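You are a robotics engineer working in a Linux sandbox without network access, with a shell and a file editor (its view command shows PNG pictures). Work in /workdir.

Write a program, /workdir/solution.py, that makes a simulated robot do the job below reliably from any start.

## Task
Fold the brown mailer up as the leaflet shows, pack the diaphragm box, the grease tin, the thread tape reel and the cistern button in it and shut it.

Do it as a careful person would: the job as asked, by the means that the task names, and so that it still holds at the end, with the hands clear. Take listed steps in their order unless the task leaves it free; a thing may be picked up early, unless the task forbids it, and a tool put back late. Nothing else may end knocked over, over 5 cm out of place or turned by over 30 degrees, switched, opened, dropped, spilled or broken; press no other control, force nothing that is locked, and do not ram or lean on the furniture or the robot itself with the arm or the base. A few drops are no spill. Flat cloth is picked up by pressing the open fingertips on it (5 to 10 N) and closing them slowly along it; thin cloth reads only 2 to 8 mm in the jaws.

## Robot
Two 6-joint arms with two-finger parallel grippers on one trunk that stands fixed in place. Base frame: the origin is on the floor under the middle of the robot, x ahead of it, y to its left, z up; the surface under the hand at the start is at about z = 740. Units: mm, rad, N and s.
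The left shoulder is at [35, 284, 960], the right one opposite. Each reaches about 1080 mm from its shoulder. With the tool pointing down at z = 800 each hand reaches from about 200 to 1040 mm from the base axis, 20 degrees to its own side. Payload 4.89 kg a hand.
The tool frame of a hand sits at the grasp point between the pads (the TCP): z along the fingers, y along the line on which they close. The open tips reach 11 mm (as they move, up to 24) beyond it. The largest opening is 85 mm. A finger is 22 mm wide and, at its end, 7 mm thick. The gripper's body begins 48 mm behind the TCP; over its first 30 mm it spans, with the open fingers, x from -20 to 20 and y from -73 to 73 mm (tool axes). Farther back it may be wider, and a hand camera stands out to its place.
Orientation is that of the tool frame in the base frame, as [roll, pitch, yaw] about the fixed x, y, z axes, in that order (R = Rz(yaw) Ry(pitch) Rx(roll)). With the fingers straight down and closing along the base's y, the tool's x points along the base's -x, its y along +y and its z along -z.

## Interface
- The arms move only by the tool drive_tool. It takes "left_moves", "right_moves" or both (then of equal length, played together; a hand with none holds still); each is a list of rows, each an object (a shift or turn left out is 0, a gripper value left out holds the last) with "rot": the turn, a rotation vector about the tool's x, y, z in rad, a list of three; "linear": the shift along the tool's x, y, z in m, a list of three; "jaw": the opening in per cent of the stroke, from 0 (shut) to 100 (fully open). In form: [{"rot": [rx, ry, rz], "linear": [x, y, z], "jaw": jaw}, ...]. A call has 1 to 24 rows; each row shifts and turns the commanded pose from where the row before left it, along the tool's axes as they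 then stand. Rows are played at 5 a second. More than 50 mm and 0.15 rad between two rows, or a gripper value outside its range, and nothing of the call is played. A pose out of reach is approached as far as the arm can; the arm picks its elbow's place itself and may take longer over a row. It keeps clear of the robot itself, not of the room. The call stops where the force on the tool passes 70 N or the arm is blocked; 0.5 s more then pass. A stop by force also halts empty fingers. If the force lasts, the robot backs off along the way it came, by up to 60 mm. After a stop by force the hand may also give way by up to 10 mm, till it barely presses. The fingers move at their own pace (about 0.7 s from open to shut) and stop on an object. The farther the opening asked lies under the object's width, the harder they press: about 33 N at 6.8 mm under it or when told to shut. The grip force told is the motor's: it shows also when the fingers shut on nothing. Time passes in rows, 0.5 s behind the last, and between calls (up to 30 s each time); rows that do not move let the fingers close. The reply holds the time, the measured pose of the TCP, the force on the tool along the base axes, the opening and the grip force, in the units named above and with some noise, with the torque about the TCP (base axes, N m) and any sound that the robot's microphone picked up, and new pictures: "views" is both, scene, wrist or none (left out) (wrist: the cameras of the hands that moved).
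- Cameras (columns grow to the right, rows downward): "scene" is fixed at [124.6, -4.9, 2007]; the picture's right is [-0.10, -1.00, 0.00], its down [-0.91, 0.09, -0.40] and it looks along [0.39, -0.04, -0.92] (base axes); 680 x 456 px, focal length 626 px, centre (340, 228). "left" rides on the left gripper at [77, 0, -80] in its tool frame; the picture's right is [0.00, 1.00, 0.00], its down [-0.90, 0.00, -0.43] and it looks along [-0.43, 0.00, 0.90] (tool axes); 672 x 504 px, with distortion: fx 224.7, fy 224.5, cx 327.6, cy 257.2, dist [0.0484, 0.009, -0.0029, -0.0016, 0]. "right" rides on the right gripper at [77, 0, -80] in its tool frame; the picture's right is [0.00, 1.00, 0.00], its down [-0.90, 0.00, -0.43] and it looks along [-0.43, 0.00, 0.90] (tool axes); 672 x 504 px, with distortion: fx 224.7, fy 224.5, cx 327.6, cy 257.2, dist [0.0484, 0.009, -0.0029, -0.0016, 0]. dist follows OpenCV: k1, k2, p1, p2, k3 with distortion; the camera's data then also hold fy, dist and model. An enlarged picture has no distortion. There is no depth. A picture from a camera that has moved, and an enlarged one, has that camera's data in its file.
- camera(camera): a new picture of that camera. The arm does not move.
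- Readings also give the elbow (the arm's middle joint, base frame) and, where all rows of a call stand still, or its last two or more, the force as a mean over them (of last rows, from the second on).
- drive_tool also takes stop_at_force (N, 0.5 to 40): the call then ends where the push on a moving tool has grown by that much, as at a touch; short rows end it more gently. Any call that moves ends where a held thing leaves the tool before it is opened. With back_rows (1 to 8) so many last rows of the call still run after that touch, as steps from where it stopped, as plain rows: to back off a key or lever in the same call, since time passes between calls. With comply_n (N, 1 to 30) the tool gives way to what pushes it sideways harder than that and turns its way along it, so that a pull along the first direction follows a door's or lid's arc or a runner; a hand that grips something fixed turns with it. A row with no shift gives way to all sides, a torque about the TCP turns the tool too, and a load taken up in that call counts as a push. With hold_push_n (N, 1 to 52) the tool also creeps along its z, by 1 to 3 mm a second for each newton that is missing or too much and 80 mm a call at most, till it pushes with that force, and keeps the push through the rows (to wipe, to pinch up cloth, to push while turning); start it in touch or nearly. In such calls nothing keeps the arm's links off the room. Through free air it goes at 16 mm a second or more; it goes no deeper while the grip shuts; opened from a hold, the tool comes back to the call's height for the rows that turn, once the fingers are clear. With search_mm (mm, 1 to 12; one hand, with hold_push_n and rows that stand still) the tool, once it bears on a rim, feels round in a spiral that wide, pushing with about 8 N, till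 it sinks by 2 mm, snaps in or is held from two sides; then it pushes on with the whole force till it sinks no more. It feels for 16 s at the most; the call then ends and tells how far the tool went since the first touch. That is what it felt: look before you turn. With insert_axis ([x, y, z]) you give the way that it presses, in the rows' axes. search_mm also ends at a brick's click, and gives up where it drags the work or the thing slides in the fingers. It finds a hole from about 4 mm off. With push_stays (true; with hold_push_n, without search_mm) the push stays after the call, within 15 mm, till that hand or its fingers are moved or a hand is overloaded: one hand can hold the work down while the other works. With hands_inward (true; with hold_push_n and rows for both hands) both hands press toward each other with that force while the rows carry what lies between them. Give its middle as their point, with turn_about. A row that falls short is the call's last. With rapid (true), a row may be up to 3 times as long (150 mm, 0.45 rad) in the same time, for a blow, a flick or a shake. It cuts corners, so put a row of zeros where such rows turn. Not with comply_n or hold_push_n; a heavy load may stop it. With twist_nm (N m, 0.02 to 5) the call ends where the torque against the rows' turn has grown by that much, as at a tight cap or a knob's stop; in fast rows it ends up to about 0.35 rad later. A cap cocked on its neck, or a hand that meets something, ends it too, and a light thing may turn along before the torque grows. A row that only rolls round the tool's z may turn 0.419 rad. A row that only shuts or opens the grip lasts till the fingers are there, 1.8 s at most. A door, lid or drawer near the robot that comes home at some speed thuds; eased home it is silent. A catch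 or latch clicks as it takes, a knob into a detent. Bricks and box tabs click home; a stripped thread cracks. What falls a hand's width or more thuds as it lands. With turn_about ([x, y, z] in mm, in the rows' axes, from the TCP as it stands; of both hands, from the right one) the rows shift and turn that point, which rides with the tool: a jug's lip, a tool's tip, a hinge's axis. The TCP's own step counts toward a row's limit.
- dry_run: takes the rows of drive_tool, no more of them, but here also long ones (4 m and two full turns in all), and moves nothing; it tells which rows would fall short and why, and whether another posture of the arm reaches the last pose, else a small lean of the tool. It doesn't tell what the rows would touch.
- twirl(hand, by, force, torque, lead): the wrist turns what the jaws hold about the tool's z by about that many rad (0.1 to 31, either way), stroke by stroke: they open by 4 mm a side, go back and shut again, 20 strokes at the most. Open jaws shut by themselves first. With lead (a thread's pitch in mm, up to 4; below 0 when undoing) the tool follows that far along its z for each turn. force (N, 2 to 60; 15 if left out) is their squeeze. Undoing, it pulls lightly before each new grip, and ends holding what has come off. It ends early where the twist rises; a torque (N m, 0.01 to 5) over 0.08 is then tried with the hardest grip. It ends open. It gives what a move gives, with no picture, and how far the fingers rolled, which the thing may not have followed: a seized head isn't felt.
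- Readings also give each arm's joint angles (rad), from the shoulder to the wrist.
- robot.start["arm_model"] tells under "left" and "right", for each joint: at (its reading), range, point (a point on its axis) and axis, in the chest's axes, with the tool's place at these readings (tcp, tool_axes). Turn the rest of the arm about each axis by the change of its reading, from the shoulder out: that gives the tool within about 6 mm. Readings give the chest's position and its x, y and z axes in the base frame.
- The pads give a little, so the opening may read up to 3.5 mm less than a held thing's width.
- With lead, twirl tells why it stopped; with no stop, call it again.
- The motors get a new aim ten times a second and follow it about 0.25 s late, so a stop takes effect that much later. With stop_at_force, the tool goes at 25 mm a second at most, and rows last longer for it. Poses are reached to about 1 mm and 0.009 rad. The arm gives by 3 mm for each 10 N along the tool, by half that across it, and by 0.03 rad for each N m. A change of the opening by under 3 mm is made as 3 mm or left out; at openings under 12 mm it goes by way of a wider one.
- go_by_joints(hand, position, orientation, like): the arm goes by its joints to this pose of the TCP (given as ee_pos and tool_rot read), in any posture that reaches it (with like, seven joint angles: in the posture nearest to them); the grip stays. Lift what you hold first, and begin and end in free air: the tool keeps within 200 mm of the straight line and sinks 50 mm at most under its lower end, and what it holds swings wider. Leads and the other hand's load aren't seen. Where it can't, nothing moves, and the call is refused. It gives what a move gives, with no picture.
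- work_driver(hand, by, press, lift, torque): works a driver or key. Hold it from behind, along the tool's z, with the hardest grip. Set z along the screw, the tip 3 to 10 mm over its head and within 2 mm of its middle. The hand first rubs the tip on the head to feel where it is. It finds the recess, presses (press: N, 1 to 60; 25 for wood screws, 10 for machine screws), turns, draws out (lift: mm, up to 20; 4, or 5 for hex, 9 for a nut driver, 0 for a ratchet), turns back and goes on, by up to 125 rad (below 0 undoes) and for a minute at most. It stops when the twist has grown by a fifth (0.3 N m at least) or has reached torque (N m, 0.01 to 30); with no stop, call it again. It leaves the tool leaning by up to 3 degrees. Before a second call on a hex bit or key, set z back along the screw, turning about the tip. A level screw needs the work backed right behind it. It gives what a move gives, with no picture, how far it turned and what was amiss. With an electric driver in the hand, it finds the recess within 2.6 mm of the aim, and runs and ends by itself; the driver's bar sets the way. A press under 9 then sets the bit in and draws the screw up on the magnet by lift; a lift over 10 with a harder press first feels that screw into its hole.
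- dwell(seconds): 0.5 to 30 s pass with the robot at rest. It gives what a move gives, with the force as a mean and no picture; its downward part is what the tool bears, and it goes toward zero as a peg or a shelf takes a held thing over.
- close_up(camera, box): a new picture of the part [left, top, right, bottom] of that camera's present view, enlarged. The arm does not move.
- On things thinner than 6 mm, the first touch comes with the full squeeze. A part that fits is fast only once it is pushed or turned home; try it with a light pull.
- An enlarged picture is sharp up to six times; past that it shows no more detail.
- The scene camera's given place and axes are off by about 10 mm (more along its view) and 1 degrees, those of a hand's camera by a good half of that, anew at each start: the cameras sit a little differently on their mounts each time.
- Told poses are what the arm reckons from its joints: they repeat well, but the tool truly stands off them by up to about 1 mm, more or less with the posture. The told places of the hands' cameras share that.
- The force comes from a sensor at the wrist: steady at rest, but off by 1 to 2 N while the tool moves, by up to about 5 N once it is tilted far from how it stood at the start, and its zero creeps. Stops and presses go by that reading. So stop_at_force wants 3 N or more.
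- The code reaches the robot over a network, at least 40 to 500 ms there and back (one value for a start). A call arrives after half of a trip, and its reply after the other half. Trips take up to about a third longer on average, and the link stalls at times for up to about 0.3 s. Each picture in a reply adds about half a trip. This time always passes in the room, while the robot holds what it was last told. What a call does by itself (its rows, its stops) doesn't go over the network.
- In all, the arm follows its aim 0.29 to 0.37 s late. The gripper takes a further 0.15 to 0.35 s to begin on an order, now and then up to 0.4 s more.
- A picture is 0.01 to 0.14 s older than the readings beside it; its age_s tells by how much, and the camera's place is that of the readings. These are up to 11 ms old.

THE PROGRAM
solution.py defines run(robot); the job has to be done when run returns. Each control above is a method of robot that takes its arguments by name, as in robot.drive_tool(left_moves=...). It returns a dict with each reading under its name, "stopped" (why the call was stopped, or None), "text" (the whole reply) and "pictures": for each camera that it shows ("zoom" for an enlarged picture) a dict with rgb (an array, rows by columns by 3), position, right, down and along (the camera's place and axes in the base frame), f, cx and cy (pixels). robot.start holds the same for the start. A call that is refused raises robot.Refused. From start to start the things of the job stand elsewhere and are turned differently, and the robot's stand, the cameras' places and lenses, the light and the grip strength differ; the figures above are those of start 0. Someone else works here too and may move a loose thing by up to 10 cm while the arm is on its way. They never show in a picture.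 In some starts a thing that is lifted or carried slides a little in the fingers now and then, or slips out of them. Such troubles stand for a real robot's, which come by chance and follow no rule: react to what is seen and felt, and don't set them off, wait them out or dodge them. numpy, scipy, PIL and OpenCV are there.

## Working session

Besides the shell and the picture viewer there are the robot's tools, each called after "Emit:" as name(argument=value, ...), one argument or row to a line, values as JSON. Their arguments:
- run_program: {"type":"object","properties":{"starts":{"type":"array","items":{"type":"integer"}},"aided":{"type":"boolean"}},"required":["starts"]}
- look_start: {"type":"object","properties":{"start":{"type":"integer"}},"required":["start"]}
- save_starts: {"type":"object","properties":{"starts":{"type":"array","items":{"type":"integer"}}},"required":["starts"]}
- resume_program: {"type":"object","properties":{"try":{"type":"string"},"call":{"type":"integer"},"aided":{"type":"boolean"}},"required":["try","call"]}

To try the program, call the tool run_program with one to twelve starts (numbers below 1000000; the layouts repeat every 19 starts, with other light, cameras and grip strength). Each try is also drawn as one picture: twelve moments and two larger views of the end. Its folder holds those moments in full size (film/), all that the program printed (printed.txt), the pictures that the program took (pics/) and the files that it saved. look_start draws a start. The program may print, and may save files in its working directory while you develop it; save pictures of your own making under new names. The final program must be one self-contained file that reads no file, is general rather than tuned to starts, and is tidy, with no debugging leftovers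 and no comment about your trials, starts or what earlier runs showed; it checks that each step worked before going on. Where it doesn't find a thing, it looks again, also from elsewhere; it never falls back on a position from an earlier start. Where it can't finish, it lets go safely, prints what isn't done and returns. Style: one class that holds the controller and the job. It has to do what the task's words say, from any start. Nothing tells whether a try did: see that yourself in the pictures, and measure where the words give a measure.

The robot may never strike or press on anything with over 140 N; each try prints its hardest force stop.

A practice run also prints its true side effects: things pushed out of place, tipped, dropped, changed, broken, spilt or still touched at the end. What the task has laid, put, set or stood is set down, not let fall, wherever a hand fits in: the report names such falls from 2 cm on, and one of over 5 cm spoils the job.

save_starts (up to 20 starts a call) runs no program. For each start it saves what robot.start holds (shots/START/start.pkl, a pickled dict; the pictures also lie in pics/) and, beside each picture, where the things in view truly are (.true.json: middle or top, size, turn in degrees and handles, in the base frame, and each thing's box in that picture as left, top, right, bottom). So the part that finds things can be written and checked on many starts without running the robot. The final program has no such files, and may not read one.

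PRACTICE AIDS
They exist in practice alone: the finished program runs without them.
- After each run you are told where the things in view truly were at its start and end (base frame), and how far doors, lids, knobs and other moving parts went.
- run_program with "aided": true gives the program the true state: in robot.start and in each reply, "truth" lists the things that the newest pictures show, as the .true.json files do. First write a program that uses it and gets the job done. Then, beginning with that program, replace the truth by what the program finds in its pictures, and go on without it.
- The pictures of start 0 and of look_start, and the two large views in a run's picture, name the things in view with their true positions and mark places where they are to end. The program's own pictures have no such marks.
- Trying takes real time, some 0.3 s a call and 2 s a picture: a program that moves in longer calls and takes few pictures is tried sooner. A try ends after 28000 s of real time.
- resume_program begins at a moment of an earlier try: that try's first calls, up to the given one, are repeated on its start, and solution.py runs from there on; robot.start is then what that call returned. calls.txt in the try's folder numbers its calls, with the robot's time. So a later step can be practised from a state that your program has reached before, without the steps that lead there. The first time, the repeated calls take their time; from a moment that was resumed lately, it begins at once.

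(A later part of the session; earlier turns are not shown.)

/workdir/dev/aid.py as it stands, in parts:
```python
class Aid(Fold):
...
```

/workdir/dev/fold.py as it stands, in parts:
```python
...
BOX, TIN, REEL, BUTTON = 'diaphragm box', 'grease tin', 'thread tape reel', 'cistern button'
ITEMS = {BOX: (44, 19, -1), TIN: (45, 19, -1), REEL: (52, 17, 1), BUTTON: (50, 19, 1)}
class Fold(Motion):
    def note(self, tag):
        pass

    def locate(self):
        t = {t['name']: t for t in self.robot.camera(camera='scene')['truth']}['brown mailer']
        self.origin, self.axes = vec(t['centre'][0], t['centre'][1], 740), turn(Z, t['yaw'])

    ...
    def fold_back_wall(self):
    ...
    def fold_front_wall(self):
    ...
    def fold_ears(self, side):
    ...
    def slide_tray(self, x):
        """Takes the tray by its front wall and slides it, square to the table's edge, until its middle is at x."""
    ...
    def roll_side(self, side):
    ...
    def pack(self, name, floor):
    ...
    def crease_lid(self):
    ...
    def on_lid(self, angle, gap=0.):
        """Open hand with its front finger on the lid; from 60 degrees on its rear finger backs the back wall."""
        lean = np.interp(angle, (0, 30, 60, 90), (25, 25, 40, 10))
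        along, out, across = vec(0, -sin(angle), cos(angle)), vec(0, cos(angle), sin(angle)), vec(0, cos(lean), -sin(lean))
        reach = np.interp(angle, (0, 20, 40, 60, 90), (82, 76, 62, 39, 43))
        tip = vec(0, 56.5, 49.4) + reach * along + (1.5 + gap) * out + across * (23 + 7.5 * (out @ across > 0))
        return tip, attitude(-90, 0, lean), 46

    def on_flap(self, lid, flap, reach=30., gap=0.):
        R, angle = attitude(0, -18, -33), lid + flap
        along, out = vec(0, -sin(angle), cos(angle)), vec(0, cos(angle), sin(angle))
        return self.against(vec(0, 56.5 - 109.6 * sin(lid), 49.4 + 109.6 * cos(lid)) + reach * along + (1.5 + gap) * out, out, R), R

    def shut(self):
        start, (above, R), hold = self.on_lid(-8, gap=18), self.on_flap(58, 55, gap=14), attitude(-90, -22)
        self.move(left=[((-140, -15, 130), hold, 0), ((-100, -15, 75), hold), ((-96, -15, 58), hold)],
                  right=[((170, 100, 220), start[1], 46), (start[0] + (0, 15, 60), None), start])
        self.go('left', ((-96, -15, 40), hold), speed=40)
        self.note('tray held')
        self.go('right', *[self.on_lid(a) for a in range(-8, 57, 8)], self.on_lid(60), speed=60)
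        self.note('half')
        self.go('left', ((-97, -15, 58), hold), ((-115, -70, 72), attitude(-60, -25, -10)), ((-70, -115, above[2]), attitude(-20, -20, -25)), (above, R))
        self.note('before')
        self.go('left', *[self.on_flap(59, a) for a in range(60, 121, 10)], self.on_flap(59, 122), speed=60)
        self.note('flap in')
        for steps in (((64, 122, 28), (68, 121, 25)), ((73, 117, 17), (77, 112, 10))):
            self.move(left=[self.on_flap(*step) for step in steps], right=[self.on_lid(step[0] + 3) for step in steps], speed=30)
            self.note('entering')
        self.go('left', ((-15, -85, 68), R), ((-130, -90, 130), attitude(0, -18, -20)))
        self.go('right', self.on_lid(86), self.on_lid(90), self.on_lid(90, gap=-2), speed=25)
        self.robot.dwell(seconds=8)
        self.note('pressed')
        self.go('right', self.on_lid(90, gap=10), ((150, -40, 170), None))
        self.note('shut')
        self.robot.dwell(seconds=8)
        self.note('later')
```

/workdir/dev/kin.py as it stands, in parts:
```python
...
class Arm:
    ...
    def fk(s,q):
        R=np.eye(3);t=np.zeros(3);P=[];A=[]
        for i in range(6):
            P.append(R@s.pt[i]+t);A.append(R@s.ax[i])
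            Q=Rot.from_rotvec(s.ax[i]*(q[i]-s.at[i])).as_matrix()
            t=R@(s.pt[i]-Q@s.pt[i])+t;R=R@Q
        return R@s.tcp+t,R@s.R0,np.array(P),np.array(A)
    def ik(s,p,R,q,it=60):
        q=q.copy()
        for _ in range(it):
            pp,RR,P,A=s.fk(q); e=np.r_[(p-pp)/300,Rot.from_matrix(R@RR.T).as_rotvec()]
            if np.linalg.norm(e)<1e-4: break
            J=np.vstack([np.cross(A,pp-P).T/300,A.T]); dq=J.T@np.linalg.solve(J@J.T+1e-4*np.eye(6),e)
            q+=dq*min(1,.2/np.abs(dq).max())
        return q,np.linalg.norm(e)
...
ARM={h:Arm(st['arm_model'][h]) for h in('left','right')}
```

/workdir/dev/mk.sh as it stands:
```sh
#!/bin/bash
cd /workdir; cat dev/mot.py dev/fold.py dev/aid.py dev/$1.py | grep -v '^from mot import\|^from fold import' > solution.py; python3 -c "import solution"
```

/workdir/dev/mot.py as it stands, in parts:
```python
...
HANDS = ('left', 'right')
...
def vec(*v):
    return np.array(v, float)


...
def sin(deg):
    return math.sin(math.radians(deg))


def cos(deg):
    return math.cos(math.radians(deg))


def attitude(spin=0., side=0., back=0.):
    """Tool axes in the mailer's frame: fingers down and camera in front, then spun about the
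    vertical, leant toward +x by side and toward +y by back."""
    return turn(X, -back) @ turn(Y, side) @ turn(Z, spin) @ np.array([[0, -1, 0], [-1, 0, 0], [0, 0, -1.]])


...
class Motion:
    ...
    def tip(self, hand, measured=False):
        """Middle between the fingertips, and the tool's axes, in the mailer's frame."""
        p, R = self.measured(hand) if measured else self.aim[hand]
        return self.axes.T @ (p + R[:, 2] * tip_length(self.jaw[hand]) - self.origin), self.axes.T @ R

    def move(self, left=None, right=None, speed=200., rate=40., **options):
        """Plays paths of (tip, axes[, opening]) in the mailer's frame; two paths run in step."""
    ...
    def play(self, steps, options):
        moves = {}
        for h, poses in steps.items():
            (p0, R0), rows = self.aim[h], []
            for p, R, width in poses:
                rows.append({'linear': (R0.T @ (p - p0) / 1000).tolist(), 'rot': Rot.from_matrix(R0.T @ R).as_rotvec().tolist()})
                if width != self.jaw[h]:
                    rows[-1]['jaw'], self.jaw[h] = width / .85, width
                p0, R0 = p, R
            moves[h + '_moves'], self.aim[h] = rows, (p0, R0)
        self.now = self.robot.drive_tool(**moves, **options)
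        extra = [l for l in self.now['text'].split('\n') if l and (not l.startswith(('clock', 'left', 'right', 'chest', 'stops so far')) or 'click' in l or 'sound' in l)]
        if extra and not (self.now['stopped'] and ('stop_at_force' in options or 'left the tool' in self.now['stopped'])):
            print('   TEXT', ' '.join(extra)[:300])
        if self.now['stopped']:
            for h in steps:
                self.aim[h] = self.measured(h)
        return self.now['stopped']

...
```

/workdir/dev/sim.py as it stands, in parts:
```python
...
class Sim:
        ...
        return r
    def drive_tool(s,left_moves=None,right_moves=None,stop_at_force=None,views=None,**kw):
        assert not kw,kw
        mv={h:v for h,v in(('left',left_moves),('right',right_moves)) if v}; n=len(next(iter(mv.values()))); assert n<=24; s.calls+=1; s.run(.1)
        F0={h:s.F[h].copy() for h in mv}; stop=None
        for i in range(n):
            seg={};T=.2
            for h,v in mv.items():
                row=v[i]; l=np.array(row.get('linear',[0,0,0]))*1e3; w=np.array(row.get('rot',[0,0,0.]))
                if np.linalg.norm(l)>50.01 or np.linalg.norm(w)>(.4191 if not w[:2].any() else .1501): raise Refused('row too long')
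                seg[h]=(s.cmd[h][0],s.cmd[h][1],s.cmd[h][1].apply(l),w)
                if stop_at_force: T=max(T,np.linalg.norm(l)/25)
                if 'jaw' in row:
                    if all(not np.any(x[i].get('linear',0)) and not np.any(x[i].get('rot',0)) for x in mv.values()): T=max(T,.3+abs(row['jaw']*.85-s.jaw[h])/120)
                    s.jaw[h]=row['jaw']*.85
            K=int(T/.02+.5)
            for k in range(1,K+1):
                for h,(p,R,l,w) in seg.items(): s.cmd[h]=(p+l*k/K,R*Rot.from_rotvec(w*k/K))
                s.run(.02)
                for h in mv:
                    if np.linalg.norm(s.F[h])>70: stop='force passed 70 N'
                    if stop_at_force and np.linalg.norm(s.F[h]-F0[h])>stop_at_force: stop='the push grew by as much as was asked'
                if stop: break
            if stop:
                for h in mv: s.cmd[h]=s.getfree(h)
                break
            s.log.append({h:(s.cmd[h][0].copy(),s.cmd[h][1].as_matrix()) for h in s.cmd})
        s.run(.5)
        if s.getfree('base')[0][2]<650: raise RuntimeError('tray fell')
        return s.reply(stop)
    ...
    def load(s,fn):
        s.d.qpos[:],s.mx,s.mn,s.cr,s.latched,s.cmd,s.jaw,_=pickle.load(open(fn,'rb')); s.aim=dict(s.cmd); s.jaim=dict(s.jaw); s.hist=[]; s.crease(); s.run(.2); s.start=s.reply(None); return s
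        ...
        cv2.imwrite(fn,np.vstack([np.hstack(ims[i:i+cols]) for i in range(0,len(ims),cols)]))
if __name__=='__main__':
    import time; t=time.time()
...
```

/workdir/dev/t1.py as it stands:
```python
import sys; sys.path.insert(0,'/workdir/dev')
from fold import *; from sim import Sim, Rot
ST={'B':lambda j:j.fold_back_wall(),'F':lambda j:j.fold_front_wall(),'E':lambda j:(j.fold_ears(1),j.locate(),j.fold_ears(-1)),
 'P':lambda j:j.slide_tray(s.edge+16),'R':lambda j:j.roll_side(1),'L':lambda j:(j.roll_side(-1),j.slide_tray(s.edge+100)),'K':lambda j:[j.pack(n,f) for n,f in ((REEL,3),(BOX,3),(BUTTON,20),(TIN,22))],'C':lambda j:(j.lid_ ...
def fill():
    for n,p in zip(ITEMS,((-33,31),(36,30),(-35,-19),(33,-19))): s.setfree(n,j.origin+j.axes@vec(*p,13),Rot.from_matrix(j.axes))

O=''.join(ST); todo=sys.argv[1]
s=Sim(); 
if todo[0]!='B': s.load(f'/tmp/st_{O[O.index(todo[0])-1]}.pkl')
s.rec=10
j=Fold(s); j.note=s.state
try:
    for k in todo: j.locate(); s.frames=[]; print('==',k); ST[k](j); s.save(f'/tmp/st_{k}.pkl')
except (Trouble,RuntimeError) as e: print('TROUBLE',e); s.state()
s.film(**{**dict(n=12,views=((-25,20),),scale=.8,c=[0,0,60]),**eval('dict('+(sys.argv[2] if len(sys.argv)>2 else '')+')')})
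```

View /tmp/a.png

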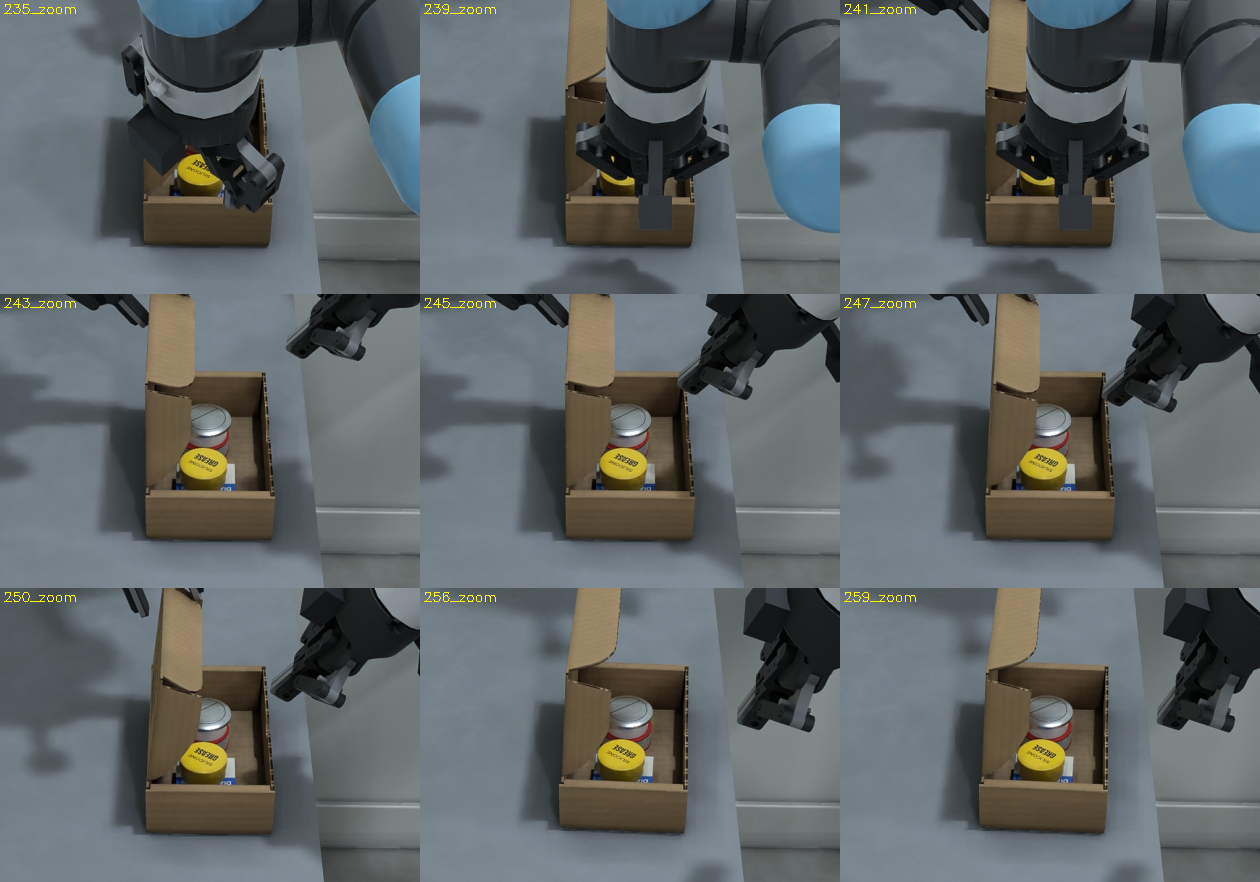

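```bash
cd /workdir; cat > dev/e12.py <<'E'
def run(robot):
    j = Aid(robot)
    j.locate(); print(j.origin, j.axes.round(2).tolist())
    for h in HANDS: print(h, j.tip(h)[0].round(1), j.tip(h, True)[0].round(1), j.jaw[h])
    start, hold = j.on_lid(-8, gap=18), attitude(-90, -22)
    j.move(left=[((-140, -15, 130), hold, 0), ((-100, -15, 75), hold), ((-96, -15, 58), hold)],
                  right=[((170, 100, 220), start[1], 46), (start[0] + (0, 15, 60), None), start])
    print(j.now['text'])
    for h in HANDS: print(h, j.tip(h)[0].round(1), j.tip(h, True)[0].round(1), j.jaw[h])
E
dev/mk.sh e12
```

```text
(no output)
```

Emit:
resume_program(
  try="033_start18",
  call=193,
  aided=true,
)

```text
start 18: the program ran to its end; ended at 363 s after 2 calls; force stops 0; side effects: none; picture: runs/035_start18/film.png
truly, at the start (base frame, mm): brown mailer middle [656.0, 37.0, 741.0], turned -76.0 degrees; diaphragm box middle [865.0, 408.0, 749.0], turned -35.0 degrees; brown mailer inside top [660.0, 38.0, 743.0], turned -76.0 degrees; grease tin middle [636.0, 511.0, 749.0], turned -24.0 degrees; thread tape reel middle [636.0, -249.0, 748.0], turned 114.0 degrees; cistern button middle [795.0, -183.0, 749.0], turned -34.0 degrees; brown mailer right inner wall middle [696.0, -130.0, 741.0], turned to 0.0 degrees (shut 90.0, open 0.0); brown mailer right wall top middle [690.0, -104.0, 741.0], turned to 0.0 degrees (shut 90.0, open 0.0); brown mailer right outer wall middle [684.0, -77.0, 741.0], turned to -0.0 degrees (shut 90.0, open 0.0); brown mailer right front ear middle [606.0, -93.0, 741.0], turned to -0.0 degrees (shut 90.0, open 0.0); brown mailer right back ear middle [760.0, -56.0, 741.0], turned to 0.0 degrees (shut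 90.0, open 0.0); brown mailer left inner wall middle [615.0, 204.0, 741.0], turned to 0.0 degrees (shut 90.0, open 0.0); brown mailer front wall middle [578.0, 18.0, 741.0], turned to 0.0 degrees (shut 90.0, open 0.0); brown mailer left wall top middle [621.0, 177.0, 741.0], turned to 0.0 degrees (shut 90.0, open 0.0); brown mailer right lid wing middle [836.0, -21.0, 741.0], turned to 0.0 degrees (shut 90.0, open 0.0); brown mailer back wall middle [734.0, 56.0, 741.0], turned to -0.0 degrees (shut 90.0, open 0.0)
truly, at the end (base frame, mm): brown mailer middle [622.0, 45.0, 741.0], turned -90.0 degrees; diaphragm box middle [625.0, 80.0, 752.0], turned 0.0 degrees; brown mailer inside top [626.0, 45.0, 743.0], turned -90.0 degrees; grease tin middle [628.0, 81.0, 771.0], turned -33.0 degrees; thread tape reel middle [628.0, 11.0, 751.0], turned 98.0 degrees; cistern button middle [625.0, 10.0, 769.0], turned -52.0 degrees; brown mailer left lid wing middle [661.0, 123.0, 846.0], turned to 103.5 degrees (shut 90.0, open 0.0); brown mailer left wall top middle [622.0, 135.0, 790.0], turned to 86.2 degrees (shut 90.0, open 0.0); brown mailer left outer wall middle [622.0, 138.0, 766.0], turned to 89.4 degrees (shut 90.0, open 0.0); brown mailer left inner wall middle [622.0, 131.0, 766.0], turned to 93.0 degrees (shut 90.0, open 0.0); brown mailer tuck flap middle [660.0, 45.0, 908.0], turned to 64.5 degrees (shut 90.0, open 0.0); brown mailer right lid wing middle [662.0, -36.0, 846.0], turned to 94.0 degrees (shut 90.0, open 0.0); brown mailer lid middle [679.0, 45.0, 844.0], turned to 0.5 degrees (shut 90.0, open 0.0); brown mailer front wall middle [566.0, 44.0, 765.0], turned to 90.1 degrees (shut 90.0, open 0.0); brown mailer back wall middle [679.0, 45.0,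 766.0], turned to 89.8 degrees (shut 90.0, open 0.0); brown mailer right wall top middle [623.0, -46.0, 789.0], turned to 93.0 degrees (shut 90.0, open 0.0)
truly, parts that move: brown mailer right inner wall turns from 90 (shut) to 0 (open) degrees: 0 at the start, 0 to 86.2 on the way, 86.2 at the end; brown mailer right wall top turns from 90 (shut) to 0 (open) degrees: 0 at the start, 0 to 93 on the way, 93 at the end; brown mailer right outer wall turns from 90 (shut) to 0 (open) degrees: -0 at the start, -0 to 89.4 on the way, 89.4 at the end; brown mailer right front ear turns from 90 (shut) to 0 (open) degrees: -0 at the start, -0 to -0 on the way, -0 at the end; brown mailer right back ear turns from 90 (shut) to 0 (open) degrees: 0 at the start, 0 to 89.5 on the way, 89.5 at the end; brown mailer left inner wall turns from 90 (shut) to 0 (open) degrees: 0 at the start, 0 to 93 on the way, 93 at the end; brown mailer front wall turns from 90 (shut) to 0 (open) degrees: 0 at the start, 0 to 90.1 on the way, 90.1 at the end; brown mailer left wall top turns from 90 (shut) to 0 (open) degrees: 0 at the start, 0 to 86.2 on the way, 86.2 at the end
[622.  45. 740.] [[0.0, 1.0, 0.0], [-1.0, 0.0, 0.0], [0.0, 0.0, 1.0]]
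left [-189.1    8.9  170.6] [-189.1    8.9  170.6] 70.8
right [190.9   8.5 170.3] [190.9   8.5 170.3] 70.0
clock: 362.8
left_ee_pos: [607.0, 169.6, 859.2]
left_tool_rot: [-3.14, 0.384, 1.575]
left_force: [-0.9, -0.1, 1.9]
left_torque: [0.1, -0.12, 0.07]
left_grip_width: 0.0
left_grasp_force: 21.7
left_joint angles: [0.047, 0.407, 0.0, 1.918, 2.344, 1.187, -1.517]
left_elbow: [228.1, 405.0, 1350.0]
right_ee_pos: [746.5, -31.1, 954.5]
right_tool_rot: [-2.711, -0.003, 1.569]
right_force: [0.1, 0.6, 0.5]
right_torque: [-0.06, -0.06, 0.04]
right_grip_width: 46.0
right_grasp_force: 0.1
right_joint angles: [0.304, 1.216, 0.0, 0.077, 0.881, 1.442, 1.85]
right_elbow: [438.2, -294.0, 1107.0]
right hand out of reach, approached as far as the arm can: row 20 (row 20: joint 3 at its end (1 is at the shoulder); short by 8.0 mm and 0.0 rad)
left joints allow a turn about the tool's z of: [1.396, -4.538]
right joints allow a turn about the tool's z of: [1.047, -4.887]
chest position: [0.0, 0.1, 960.0]
chest axes: [[1.0, 0.0, 0.0], [0.0, 1.0, 0.0], [0.0, 0.0, 1.0]]
left [-96. -15.  58.] [-115.5  -15.    96.7] 0
right [ -0.  114.9 115. ] [ 76.  115.4 194.7] 46
```

```bash
cd /workdir; cat dev/kin.py; cat dev/edge0.py; python3 - <<'E'
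import pickle,numpy as np
np.set_printoptions(precision=3,suppress=True,linewidth=200)
for i in range(19):
    s=pickle.load(open(f'/workdir/shots/{i}/start.pkl','rb'))
    if i==0:
        print(s.keys()); 
        for h in ('left','right'): print(h, s['arm_model'][h])
    print(i, s['chest position'], s['left_ee_pos'], s['right_ee_pos'], np.array(s['pictures']['scene']['position']), np.array(s['pictures']['scene']['along']), s['pictures']['scene']['f'], s['pictures']['left']['f'])
E
```

```text
import pickle,numpy as np
from scipy.spatial.transform import Rotation as Rot
class Arm:
    def __init__(s,m):
        k=[0,1,3,4,5,6]; s.at=np.array(m['at'])[k]; s.rng=np.array(m['range'])[k]
        s.pt=np.array(m['point'])[k]+[0,0,960]; s.ax=np.array(m['axis'])[k]; s.ax/=np.linalg.norm(s.ax,axis=1)[:,None]
        s.tcp=np.array(m['tcp'])+[0,0,960]; s.R0=np.array(m['tool_axes']).T
    def fk(s,q):
        R=np.eye(3);t=np.zeros(3);P=[];A=[]
        for i in range(6):
            P.append(R@s.pt[i]+t);A.append(R@s.ax[i])
            Q=Rot.from_rotvec(s.ax[i]*(q[i]-s.at[i])).as_matrix()
            t=R@(s.pt[i]-Q@s.pt[i])+t;R=R@Q
        return R@s.tcp+t,R@s.R0,np.array(P),np.array(A)
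    def ik(s,p,R,q,it=60):
        q=q.copy()
        for _ in range(it):
            pp,RR,P,A=s.fk(q); e=np.r_[(p-pp)/300,Rot.from_matrix(R@RR.T).as_rotvec()]
            if np.linalg.norm(e)<1e-4: break
            J=np.vstack([np.cross(A,pp-P).T/300,A.T]); dq=J.T@np.linalg.solve(J@J.T+1e-4*np.eye(6),e)
            q+=dq*min(1,.2/np.abs(dq).max())
        return q,np.linalg.norm(e)
st=pickle.load(open('/workdir/shots/0/start.pkl','rb'))
ARM={h:Arm(st['arm_model'][h]) for h in('left','right')}
import sys,json,pickle,numpy as np,cv2
sys.path.insert(0,'dev')
from topdown import proj
from sim import PAN
from scipy.optimize import least_squares
from scipy.spatial.transform import Rotation as Rot
out=[]
for s in (0,11,14,18):
    c=pickle.load(open(f'shots/{s}/start.pkl','rb'))['pictures']['scene']
    T={t['name']:t for t in json.load(open(f'shots/{s}/pics/000_scene.true.json'))['things']}
    m=T['brown mailer']; a=np.radians(m['yaw']); R=np.array([[np.cos(a),-np.sin(a)],[np.sin(a),np.cos(a)]])
    x1=m['centre'][0]+60; y1=m['centre'][1]+220
    X,Y=np.meshgrid(x1-np.arange(280),y1-np.arange(440),indexing='ij'); u,v=proj(c,np.stack([X,Y,np.full_like(X,741)],-1))
    im=cv2.remap(c['rgb'],u.astype('f4'),v.astype('f4'),cv2.INTER_CUBIC)[...,::-1].copy()
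    M=np.zeros((280,440),np.uint8)
    for n,p in PAN.items():
        P=np.array(p[3])@R.T+m['centre'][:2]; cv2.fillPoly(M,[np.round(np.c_[y1-P[:,1],x1-P[:,0]]*16).astype(np.int32)],255,8,4)
    f=im.astype('f4'); g=(f[...,2]-f[...,0])/(f.sum(2)+1)
    r=cv2.matchTemplate(g,M[30:-30,30:-30].astype('f4'),cv2.TM_CCOEFF_NORMED); dy,dx=np.array(np.unravel_index(r.argmax(),r.shape))-30
    im=cv2.warpAffine(im,np.float32([[1,0,-dx],[0,1,-dy]]),(440,280))
    cv2.drawContours(im,cv2.findContours(M,0,1)[0],-1,(0,255,0),1)
    for x in range(int(x1-280)//10*10+10,int(x1-100),10): cv2.line(im,(0,int(x1-x)),(8,int(x1-x)),(0,255,255)); cv2.putText(im,str(x),(10,int(x1-x)+3),0,.3,(0,255,255))
    pr=im[:,45:400].astype('f4').mean((1,2)); d=np.abs(np.diff(pr)); k=np.argsort(-d[130:245])[:4]+130
    print(s,dy,dx,x1-k-.5); out.append(im)
cv2.imwrite('/tmp/a.png',np.vstack([np.hstack(out[:2]),np.hstack(out[2:])]))
dict_keys(['stopped', 'text', 'clock', 'left_ee_pos', 'left_tool_rot', 'left_force', 'left_torque', 'left_grip_width', 'left_grasp_force', 'left_joint angles', 'left_elbow', 'right_ee_pos', 'right_tool_rot', 'right_force', 'right_torque', 'right_grip_width', 'right_grasp_force', 'right_joint angles', 'right_elbow', 'chest position', 'chest axes', 'pictures', 'arm_model'])
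left {'at': [0.18396, 0.03997, 0.0, 1.77221, 1.812, 1.5708, 0.18396], 'range': [[-2.96706, 2.96706], [-1.65806, 1.95477], [0.0, 0.0], [0.03491, 2.86234], [-1.15192, 4.76475], [-2.96706, 2.96706], [-3.05433, 3.05433]], 'point': [[60.0, 420.0, 0.0], [34.8, 284.3, 0.0], [34.8, 284.3, 0.0], [75.4, 410.0, 424.7], [449.6, 340.4, 331.0], [426.4, 215.5, 330.9], [524.7, 197.2, 230.9]], 'axis': [[0.0, 0.0, -1.0], [0.183, 0.9831, 0.0], [0.0, 0.0, 0.0], [0.183, 0.9831, 0.0], [-0.183, -0.9831, 0.0], [0.9831, -0.183, -0.0001], [0.0001, 0.0, 1.0]], 'slides': [False, False, False, False, False, False, False], 'tcp': [524.7, 197.2, 88.9], 'tool_axes': [[-1.0, 0.0002, 0.0001], [0.0002, 1.0, 0.0], [-0.0001, 0.0, -1.0]]}
right {'at': [0.16685, 0.20595, 0.0, 1.66138, 1.86768, 1.57027, 0.16685], 'range': [[-2.96706, 2.96706], [-1.65806, 1.95477], [0.0, 0.0], [0.03491, 2.86234], [-1.15192, 4.76475], [-2.96706, 2.96706], [-3.05433, 3.05433]], 'point': [[60.0, -420.0, 0.0], [37.1, -283.9, 0.0], [37.1, -283.9, 0.0], [144.5, -398.7, 416.0], [514.2, -336.4, 301.5], [493.1, -211.2, 301.5], [591.8, -194.5, 201.5]], 'axis': [[0.0, 0.0, 1.0], [-0.166, 0.9861, 0.0], [0.0, 0.0, 0.0], [-0.166, 0.9861, 0.0], [0.166, -0.9861, 0.0], [-0.9861, -0.166, -0.0004], [0.0003, 0.0006, -1.0]], 'slides': [False, False, False, False, False, False, False], 'tcp': [591.8, -194.5, 59.5], 'tool_axes': [[-1.0, 0.0001, -0.0003], [0.0001, 1.0, 0.0006], [0.0003, 0.0006, -1.0]]}
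0 [0.0, 0.2, 960.0] [524.7, 197.0, 1049.0] [591.8, -194.6, 1019.5] [ 124.6   -4.9 2007. ] [ 0.393 -0.038 -0.919] 626.4 224.7
1 [-0.0, 0.0, 960.0] [556.8, 61.5, 1051.6] [649.5, -436.5, 1065.3] [ 574.1  317.5 1609.3] [ 0.202 -0.489 -0.848] 414.3 224.7
2 [0.0, -0.1, 959.9] [699.2, 281.4, 1019.1] [535.2, -165.3, 995.8] [ 106.8  569.8 1382.9] [ 0.541 -0.536 -0.648] 626.4 224.7
3 [-0.1, 0.1, 960.2] [627.7, 326.4, 996.0] [591.5, -315.9, 1070.0] [   2.6 1622.  2194.5] [ 0.308 -0.735 -0.604] 626.4 224.7
4 [0.1, 0.0, 959.9] [580.5, 220.8, 1006.2] [618.5, -384.4, 1008.6] [ 303.4 -433.4 1581.8] [ 0.367  0.413 -0.834] 487.6 224.7
5 [-0.0, -0.1, 960.0] [626.1, 382.1, 1031.1] [609.9, -227.7, 1036.8] [ 352.6  106.6 2094.7] [ 0.263 -0.036 -0.964] 626.4 224.7
6 [0.2, -0.1, 960.1] [657.7, 423.5, 995.0] [547.7, -119.6, 982.9] [ 329.7 1361.  2049. ] [ 0.172 -0.693 -0.701] 626.4 224.7
7 [0.1, -0.0, 960.0] [529.3, 303.8, 1052.7] [549.3, -111.4, 1077.0] [ 399.2 1098.2 1551. ] [ 0.207 -0.787 -0.581] 626.4 224.7
8 [-0.0, -0.1, 960.0] [546.3, 125.6, 1036.6] [555.6, -311.6, 1038.9] [ 726.4 -608.6 1623.7] [ 0.085  0.544 -0.835] 488.0 224.7
9 [-0.0, -0.0, 960.1] [603.5, 336.3, 1028.9] [611.1, -220.3, 978.5] [ 347.8   73.2 1698.4] [ 0.298 -0.006 -0.955] 524.8 224.7
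10 [0.0, -0.0, 959.9] [607.2, 497.1, 1012.0] [547.9, -117.8, 1021.6] [ 540.   184.9 1829.4] [ 0.183  0.022 -0.983] 577.4 224.7
11 [0.0, 0.0, 959.9] [595.2, 378.5, 1063.1] [552.4, -94.9, 991.7] [ 234.5   94.8 1748.7] [ 0.313  0.065 -0.948] 436.6 224.7
12 [-0.1, 0.0, 960.1] [555.5, 290.8, 1002.6] [522.8, -201.6, 1032.2] [ 261.1  950.1 1546.3] [ 0.288 -0.774 -0.565] 626.4 224.7
13 [0.1, 0.0, 959.9] [626.1, 449.8, 1045.8] [596.4, -108.6, 1031.0] [ 343.1 -569.9 1435.6] [ 0.362  0.57  -0.738] 626.4 224.7
14 [0.0, -0.1, 960.0] [661.9, 253.2, 1023.9] [621.5, -233.8, 992.4] [ 349.1   82.2 1813.2] [ 0.155 -0.039 -0.987] 414.3 224.7
15 [-0.1, -0.0, 959.8] [626.7, 273.9, 1005.6] [622.1, -168.7, 1055.5] [ 443.4 1650.8 2291.3] [ 0.105 -0.724 -0.682] 626.4 224.7
16 [0.0, 0.0, 960.2] [646.5, 399.1, 993.9] [628.7, -164.6, 1049.9] [ 267.3  466.  1575.9] [ 0.352 -0.442 -0.825] 496.4 224.7
17 [0.1, -0.1, 960.0] [614.4, 71.8, 974.8] [530.7, -361.1, 1040.1] [ 113.3 1198.7 1810. ] [ 0.325 -0.758 -0.566] 626.4 224.7
18 [0.0, 0.1, 960.0] [567.1, 288.3, 1030.2] [673.3, -152.0, 978.6] [ 650.2  937.8 1475.9] [ 0.017 -0.757 -0.653] 501.6 224.7
```

```bash
cd /workdir; cat > dev/reach.py <<'E'
"""Ghost robot: follows the rows with IK and reports reach / joint margins per source line."""
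import sys, math, traceback, numpy as np
sys.path.insert(0,'/workdir/dev')
from kin import ARM, Rot
class Ghost:
    def __init__(s):
        s.q={h:ARM[h].at.copy() for h in ARM}; s.cmd={h:ARM[h].fk(s.q[h])[:2] for h in ARM}; s.rep={}; s.t=0; s.jaw={h:85 for h in ARM}; s.start=s.reply(); s.minD=(999,'')
    def reply(s):
        r=dict(clock=s.t,stopped=None,text='heard: click, click',pictures={})
        for h in ARM: r.update({h+'_ee_pos':s.cmd[h][0].tolist(),h+'_tool_rot':Rot.from_matrix(s.cmd[h][1]).as_euler('xyz').tolist(),h+'_force':[0,0,0],h+'_grip_width':s.jaw[h],h+'_grasp_force':0,h+'_joint angles':np.insert(s.q[h],2,0).tolist()})
        return r
    def where(s):
        for f in traceback.extract_stack()[::-1]:
            if f.name not in ('where','drive_tool','play','move','go','shift','grip','pin','unpin','<listcomp>','drive'): return f'{f.name}:{f.lineno}'
    def drive_tool(s,left_moves=None,right_moves=None,**k):
        w=s.where(); s.t+=.8+.2*len(left_moves or right_moves)
        for i in range(len(left_moves or right_moves)):
            for h,mv in(('left',left_moves),('right',right_moves)):
                if not mv: continue
                row=mv[i]; p,R=s.cmd[h]; p=p+R@row['linear']*1e3; R=R@Rot.from_rotvec(row['rot']).as_matrix(); s.cmd[h]=p,R; A=ARM[h]
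                if 'jaw' in row: s.jaw[h]=row['jaw']*.85
                q,e=A.ik(p,R,s.q[h]); P=A.fk(q)[2]
                sh=P[1]; ax=A.fk(q)[3][1]; d=P[3]-sh; d-=ax*(d@ax); reach=817-np.linalg.norm(d)-e*300
                if e<1e-3: s.q[h]=q
                jm=np.degrees(np.minimum(q-A.rng[:,0],A.rng[:,1]-q)); jm[2]=math.degrees(A.rng[2,1]-q[2])
                r=s.rep.setdefault((w,h),dict(reach=999,jm=(999,0),sing=90,low=999))
                r['reach']=min(r['reach'],reach); r['jm']=min(r['jm'],(jm.min(),int(jm.argmin())+1)); r['sing']=min(r['sing'],math.degrees(math.asin(abs(math.sin(q[4])))))
                for c in P[3:]:
                    r['low']=min(r['low'],math.hypot(max(0,c[0]-170),max(0,c[2]-798))-60)
        return s.reply()
    def dwell(s,seconds): s.t+=seconds+.3; return s.reply()
    def report(s,reach=35,jm=12,sing=20,low=25):
        for (w,h),r in s.rep.items():
            bad=[f"reach {r['reach']:.0f}"]*int(r['reach']<reach)+[f"joint{r['jm'][1]} {r['jm'][0]:.0f}"]*int(r['jm'][0]<jm)+[f"sing {r['sing']:.0f}"]*int(r['sing']<sing)+[f"beam {r['low']:.0f}"]*int(r['low']<low)
            if bad: print('  ',w,h,*bad)
if __name__=='__main__':
    from fold import *
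    for edge,y in eval(sys.argv[1]):
        g=Ghost(); j=Fold(g); j.origin=vec(edge+56.5,y,740); j.locate=lambda:0; j.find=lambda n:(vec(edge+150,-300*ITEMS[n][2],749),0)
        import io,contextlib
        with contextlib.redirect_stdout(io.StringIO()):
            j.fold_back_wall(); j.fold_front_wall(); j.fold_ears(1); j.fold_ears(-1); j.slide_tray(edge+16); j.roll_side(1); j.roll_side(-1); j.slide_tray(edge+80)
            for n,f in ((REEL,3),(BOX,3),(BUTTON,20),(TIN,22)): j.pack(n,f)
            j.crease_lid(); j.shut()
        print('edge',edge,'y',y,'t',round(g.t)); g.report()
E
python3 dev/reach.py "[(360,0),(520,44),(570,0)]"
```

```text
edge 360 y 0 t 360
   fold_front_wall:120 right joint3 12 beam 10
   fold_ears:140 left joint3 10
   fold_ears:140 right joint3 8
   fold_ears:142 right joint3 7
   fold_ears:143 right joint3 9
   fold_ears:150 right joint3 8
   fold_ears:142 left joint3 7
   fold_ears:143 left joint3 9
   fold_ears:150 left joint3 8
   roll_side:175 left joint3 1
   roll_side:175 right joint3 1
   roll_side:178 right joint3 2
   roll_side:183 right joint3 0
   roll_side:185 right joint3 8
   roll_side:178 left joint3 2
   roll_side:183 left joint3 0
   roll_side:185 left joint3 8
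   shut:296 left joint3 11
   shut:303 left joint3 12
edge 520 y 44 t 360
   shut:290 right reach -25
   shut:294 right reach 12
   shut:301 right reach 32
edge 570 y 0 t 360
   shut:290 right reach -44
   shut:294 right reach -8
   shut:301 right reach 10
```

```bash
cd /workdir; python3 - <<'E'
s=open('dev/fold.py').read()
a=s.index("        lean = np.interp(angle, (0, 30, 60, 90)"); b=s.index("    def on_flap")
s=s[:a]+'''        lean = np.interp(angle, (0, 30, 60, 90), (8, 18, 36, 10))
        along, out, across = vec(0, -sin(angle), cos(angle)), vec(0, cos(angle), sin(angle)), vec(0, cos(lean), -sin(lean))
        reach = np.interp(angle, (0, 20, 40, 60, 90), (86, 80, 62, 37, 43))
        tip = vec(10, 56.5, 49.4) + reach * along + (1.5 + gap) * out + across * (23 + 7.5 * (out @ across > 0))
        return tip + 4.1 * vec(0, sin(lean), cos(lean)), attitude(-90, 22, lean), 46

'''+s[b:]
s=s.replace("right=[((170, 100, 220), start[1], 46), (start[0] + (0, 15, 60), None), start])","right=[(start[0] + (180, 0, 20), start[1], 46), (start[0] + (130, 0, 10), None), start])")
s=s.replace("self.on_lid(-8, gap=18), self.on_flap(58","self.on_lid(-8, gap=8), self.on_flap(58")
open('dev/fold.py','w').write(s)
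E
python3 dev/reach.py "[(520,44),(570,0)]";  timeout 500 python3 dev/t1.py S "views=((-90,3),),scale=1." | sed 's/RFE=90 RBE=90//; s/ROW.*LIW=90//'
```

```text
edge 520 y 44 t 361
edge 570 y 0 t 361
== S
[tray held] t=6.9 (97.5,2.0,-0.1) yaw -89.9 tilt 0.1 | FW=90 BW=89 TF=65  RLW=93  | F -0,1,19 0,0,0 | L.pad>LWT:5  
[half] t=10.9 (96.4,-1.0,-0.1) yaw -90.3 tilt 0.1 | FW=90 BW=92 lid=53 TF=65  RLW=93  | F -0,4,16 3,-1,3 | L.pad>LWT:5 R.fol2>lid:1 R.pad>lid:4  
[before] t=14.1 (95.0,-1.0,-0.0) yaw -90.4 tilt 0.0 | FW=90 BW=92 lid=52 TF=65  RLW=93  | F 0,-0,-0 2,-0,3 | R.pad>lid:3 L.pad>LWT:5  
[flap in] t=16.5 (103.6,-1.6,-0.0) yaw -92.9 tilt 0.0 | FW=90 BW=92 lid=59 TF=106  RLW=93  | F -4,1,1 3,-0,2 | R.pad>lid:3 L.pad>TF:5  
[entering] t=17.7 (103.7,-1.6,-0.0) yaw -93.1 tilt 0.0 | FW=90 BW=92 lid=67 TF=102  RLW=93  | F -4,0,-0 5,-0,5 | R.pad>lid:7 L.pad>TF:4  
[entering] t=18.7 (102.1,-1.6,-0.1) yaw -93.2 tilt 0.0 | FW=84 BW=92 lid=73 TF=96  RLW=93  | F -0,0,-0 3,-0,8 | R.pad>lid:10 L.pad>TF:4 R.pad>BW:1  
[pressed] t=22.5 (100.5,-1.6,-0.0) yaw -93.3 tilt 0.0 | FW=84 BW=92 lid=87 TF=91  RLW=93  | F -0,0,-0 2,-0,6 | R.pad>BW:3 R.pad>lid:9  
[shut] t=24.5 (99.5,-1.5,-0.0) yaw -93.5 tilt 0.0 | FW=84 BW=92 lid=87 TF=91  RLW=93  | F -0,0,0 0,-0,-0 | R.pad>BW:2 R.pad>lid:5  
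[later] t=25.5 (99.5,-1.5,-0.0) yaw -93.5 tilt 0.0 | FW=84 BW=92 lid=86 TF=92  RLW=93  | F -0,0,0 0,-0,-0 |   
```

View /tmp/f.png

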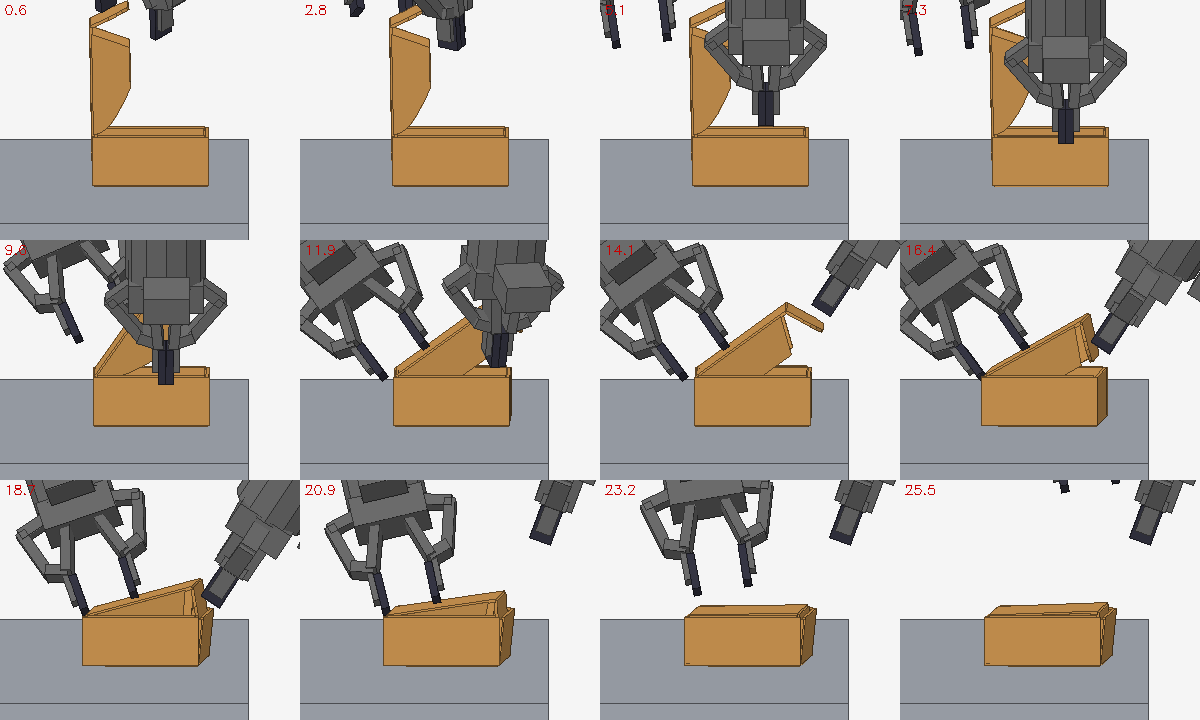

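```bash
cd /workdir; python3 - <<'E'
s=open('dev/fold.py').read()
a=s.index("        lean = np.interp(angle, (0, 30, 60, 90)"); b=s.index("    def on_flap")
s=s[:a]+'''        lean = np.interp(angle, (0, 30, 60, 90), (8, 18, 40, 10))
        along, out, across = vec(0, -sin(angle), cos(angle)), vec(0, cos(angle), sin(angle)), vec(0, cos(lean), -sin(lean))
        reach = np.interp(angle, (0, 20, 40, 60, 75, 90), (86, 80, 66, 52.5, 55, 57))
        tip = vec(-10, 56.5, 49.4) + reach * along + (1.5 + gap) * out + across * (30 + 7.5 * (out @ across > 0))
        return tip + 4.1 * vec(0, sin(lean), cos(lean)), attitude(-90, 22, lean), 60

'''+s[b:]
s=s.replace("start[1], 46)","start[1], 60)").replace("(180, 0, 20)","(190, 0, 10)").replace("(130, 0, 10)","(140, 0, 0)")
s=s.replace("vec(0, 56.5 - 109.6 * sin(lid), 49.4","vec(-5, 56.5 - 109.6 * sin(lid), 49.4")
s=s.replace("self.on_lid(60), speed=60","self.on_lid(62), speed=60")
open('dev/fold.py','w').write(s)
s=open('dev/mot.py').read()
s=s.replace("""        extra = [l for l in self.now['text'].split('\\n') if l and (not l.startswith(('clock', 'left', 'right', 'chest', 'stops so far')) or 'click' in l or 'sound' in l)]""",
"""        extra = [l for l in self.now['text'].split('\\n') if l and not l.startswith(('clock', 'left_', 'right_', 'chest', 'stops so far', 'left joints allow', 'right joints allow'))]""")
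open('dev/mot.py','w').write(s)
E
python3 dev/reach.py "[(520,44),(570,0)]";  timeout 500 python3 dev/t1.py S "views=((-90,3),),scale=1." | sed 's/RFE=90 RBE=90//; s/ROW.*LIW=90//'
```

```text
edge 520 y 44 t 361
edge 570 y 0 t 361
== S
[tray held] t=6.9 (97.5,2.0,-0.1) yaw -89.9 tilt 0.1 | FW=90 BW=89 TF=65  RLW=93  | F -0,1,19 0,0,0 | L.pad>LWT:5  
[half] t=10.9 (96.6,-1.0,-0.1) yaw -90.1 tilt 0.1 | FW=90 BW=92 lid=57 TF=65  RLW=93  | F -0,4,16 1,-1,3 | L.pad>LWT:5 R.fol2>lid:1 R.pad>lid:3  
[before] t=14.1 (96.0,-1.2,-0.0) yaw -90.1 tilt 0.0 | FW=90 BW=92 lid=57 TF=65  RLW=93  | F -0,-0,-0 1,-0,2 | R.pad>lid:3 L.pad>LWT:5  
[flap in] t=16.5 (100.5,-1.0,-0.0) yaw -91.1 tilt 0.0 | FW=90 BW=92 lid=61 TF=113  RLW=93  | F -6,0,3 5,-0,0 | R.pad>lid:3 L.pad>TF:7 R.pad>BW:5  
[entering] t=17.7 (100.5,-1.0,-0.0) yaw -91.1 tilt 0.0 | FW=90 BW=92 lid=67 TF=110  RLW=93  | F -5,0,-0 5,-0,4 | R.pad>BW:5 L.pad>TF:6 R.pad>lid:5  
[entering] t=18.7 (100.0,-1.1,-0.0) yaw -91.2 tilt 0.0 | FW=84 BW=92 lid=75 TF=96  RLW=93  | F -2,0,-1 4,-0,6 | R.pad>BW:3 R.pad>lid:8 L.pad>TF:5  
[pressed] t=22.5 (98.6,-1.0,-0.0) yaw -91.2 tilt 0.0 | FW=84 BW=92 lid=89 TF=90  RLW=93  | F -0,0,-0 1,-0,3 | R.pad>BW:2 R.pad>lid:7 L.pad>TF:2  
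[shut] t=24.5 (97.8,-1.2,-0.0) yaw -91.3 tilt 0.0 | FW=84 BW=92 lid=88 TF=90  RLW=93  | F 0,0,0 0,0,-0 | R.pad>BW:1 R.pad>lid:3  
[later] t=25.5 (97.8,-1.2,-0.0) yaw -91.3 tilt 0.0 | FW=84 BW=92 lid=88 TF=91  RLW=93  | F 0,0,-0 0,0,-0 |   
```

```bash
cd /workdir; cat > dev/e12.py <<'E'
def run(robot):
    j = Aid(robot)
    try:
        j.locate(); j.shut()
    except Trouble as e:
        print('TROUBLE', e); j.note('x')
E
dev/mk.sh e12
```

```text
(no output)
```

Emit:
resume_program(
  try="033_start18",
  call=193,
  aided=true,
)

```text
start 18: the program ran to its end; ended at 400 s after 22 calls; force stops 0; side effects: none; picture: runs/036_start18/film.png
truly, at the start (base frame, mm): brown mailer middle [656.0, 37.0, 741.0], turned -76.0 degrees; diaphragm box middle [865.0, 408.0, 749.0], turned -35.0 degrees; brown mailer inside top [660.0, 38.0, 743.0], turned -76.0 degrees; grease tin middle [636.0, 511.0, 749.0], turned -24.0 degrees; thread tape reel middle [636.0, -249.0, 748.0], turned 114.0 degrees; cistern button middle [795.0, -183.0, 749.0], turned -34.0 degrees; brown mailer right inner wall middle [696.0, -130.0, 741.0], turned to 0.0 degrees (shut 90.0, open 0.0); brown mailer right wall top middle [690.0, -104.0, 741.0], turned to 0.0 degrees (shut 90.0, open 0.0); brown mailer right outer wall middle [684.0, -77.0, 741.0], turned to -0.0 degrees (shut 90.0, open 0.0); brown mailer right front ear middle [606.0, -93.0, 741.0], turned to -0.0 degrees (shut 90.0, open 0.0); brown mailer right back ear middle [760.0, -56.0, 741.0], turned to 0.0 degrees (shut 90.0, open 0.0); brown mailer left inner wall middle [615.0, 204.0, 741.0], turned to 0.0 degrees (shut 90.0, open 0.0); brown mailer front wall middle [578.0, 18.0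, 741.0], turned to 0.0 degrees (shut 90.0, open 0.0); brown mailer left wall top middle [621.0, 177.0, 741.0], turned to 0.0 degrees (shut 90.0, open 0.0); brown mailer right lid wing middle [836.0, -21.0, 741.0], turned to 0.0 degrees (shut 90.0, open 0.0); brown mailer back wall middle [734.0, 56.0, 741.0], turned to -0.0 degrees (shut 90.0, open 0.0)
truly, at the end (base frame, mm): brown mailer middle [622.0, 45.0, 741.0], turned -91.0 degrees; diaphragm box middle [625.0, 80.0, 752.0], turned -1.0 degrees; brown mailer inside top [626.0, 45.0, 743.0], turned -91.0 degrees; grease tin middle [628.0, 81.0, 771.0], turned -34.0 degrees; thread tape reel middle [627.0, 11.0, 751.0], turned 97.0 degrees; cistern button middle [624.0, 11.0, 769.0], turned -52.0 degrees; brown mailer left wall top middle [623.0, 135.0, 790.0], turned to 86.2 degrees (shut 90.0, open 0.0); brown mailer right wall top middle [621.0, -45.0, 789.0], turned to 92.9 degrees (shut 90.0, open 0.0); brown mailer left lid wing middle [621.0, 123.0, 773.0], turned to 103.3 degrees (shut 90.0, open 0.0); brown mailer left outer wall middle [623.0, 139.0, 766.0], turned to 89.4 degrees (shut 90.0, open 0.0); brown mailer left inner wall middle [623.0, 131.0, 766.0], turned to 92.9 degrees (shut 90.0, open 0.0); brown mailer right lid wing middle [619.0, -36.0, 773.0], turned to 93.8 degrees (shut 90.0, open 0.0); brown mailer right front ear middle [588.0, -45.0, 765.0], turned to 89.5 degrees (shut 90.0, open 0.0); brown mailer right outer wall middle [621.0, -49.0, 766.0], turned to 89.4 degrees (shut 90.0, open 0.0); brown mailer right inner wall middle [621.0, -41.0, 766.0], turned to 86.2 degrees (shut 90.0, open 0.0); brown mailer tuck flap middle [568.0, 45.0, 770.0], turned to 91.3 degrees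 (shut 90.0, open 0.0)
truly, parts that move: brown mailer right inner wall turns from 90 (shut) to 0 (open) degrees: 0 at the start, 0 to 86.2 on the way, 86.2 at the end; brown mailer right wall top turns from 90 (shut) to 0 (open) degrees: 0 at the start, 0 to 93 on the way, 92.9 at the end; brown mailer right outer wall turns from 90 (shut) to 0 (open) degrees: -0 at the start, -0 to 89.4 on the way, 89.4 at the end; brown mailer right front ear turns from 90 (shut) to 0 (open) degrees: -0 at the start, -0 to 89.5 on the way, 89.5 at the end; brown mailer right back ear turns from 90 (shut) to 0 (open) degrees: 0 at the start, 0 to 89.5 on the way, 89.5 at the end; brown mailer left inner wall turns from 90 (shut) to 0 (open) degrees: 0 at the start, 0 to 93 on the way, 92.9 at the end; brown mailer front wall turns from 90 (shut) to 0 (open) degrees: 0 at the start, 0 to 90.1 on the way, 89 at the end; brown mailer left wall top turns from 90 (shut) to 0 (open) degrees: 0 at the start, 0 to 86.2 on the way, 86.2 at the end
[tray held] t=364 (102,45,741) -90 0 | FW=90 LBE=90 LFE=90 LIW=93 LLW=103 LOW=90 LWT=86 RLW=94 TF=64 | -1,-6,23 1,-1,0
[half] t=368 (102,45,741) -90 0 | BW=92 LBE=90 LFE=90 LIW=93 LLW=103 LOW=90 LWT=86 lid=58 RLW=94 TF=64 | -1,-5,23 -1,0,4
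[before] t=372 (102,45,741) -90 0 | BW=92 LBE=90 LIW=93 LLW=103 LWT=86 lid=58 RBE=90 RLW=94 RWT=93 TF=64 | -1,-1,1 -1,-0,5
[flap in] t=375 (106,45,741) -91 0 | BW=92 FW=90 LBE=90 LIW=93 LLW=103 LWT=86 lid=61 RLW=94 RWT=93 TF=109 | -1,-7,5 -1,4,2
[entering] t=376 (106,45,741) -91 0 | BW=92 FW=90 LBE=90 LIW=93 LLW=103 LWT=86 lid=68 RLW=94 RWT=93 TF=107 | -0,-6,2 -1,5,2
[entering] t=377 (104,44,741) -91 0 | BW=92 FW=90 LBE=90 LIW=93 LLW=103 LWT=86 lid=77 RLW=94 RWT=93 TF=99 | -1,-1,1 -0,1,2
[pressed] t=381 (102,45,741) -91 0 | BW=92 FW=89 LIW=93 LLW=103 LWT=86 lid=88 RBE=90 RLW=94 RWT=93 TF=91 | 0,-0,0 1,0,5
[shut] t=392 (102,45,741) -91 0 | LIW=93 LLW=103 LOW=89 LWT=86 RFE=90 RIW=86 RLW=94 ROW=89 RWT=93 TF=91 | 0,-0,0 0,-1,0
[later] t=392 (102,45,741) -91 0 | LIW=93 LLW=103 LOW=89 LWT=86 RFE=90 RIW=86 RLW=94 ROW=89 RWT=93 TF=91 | 0,-0,0 0,-1,0
```

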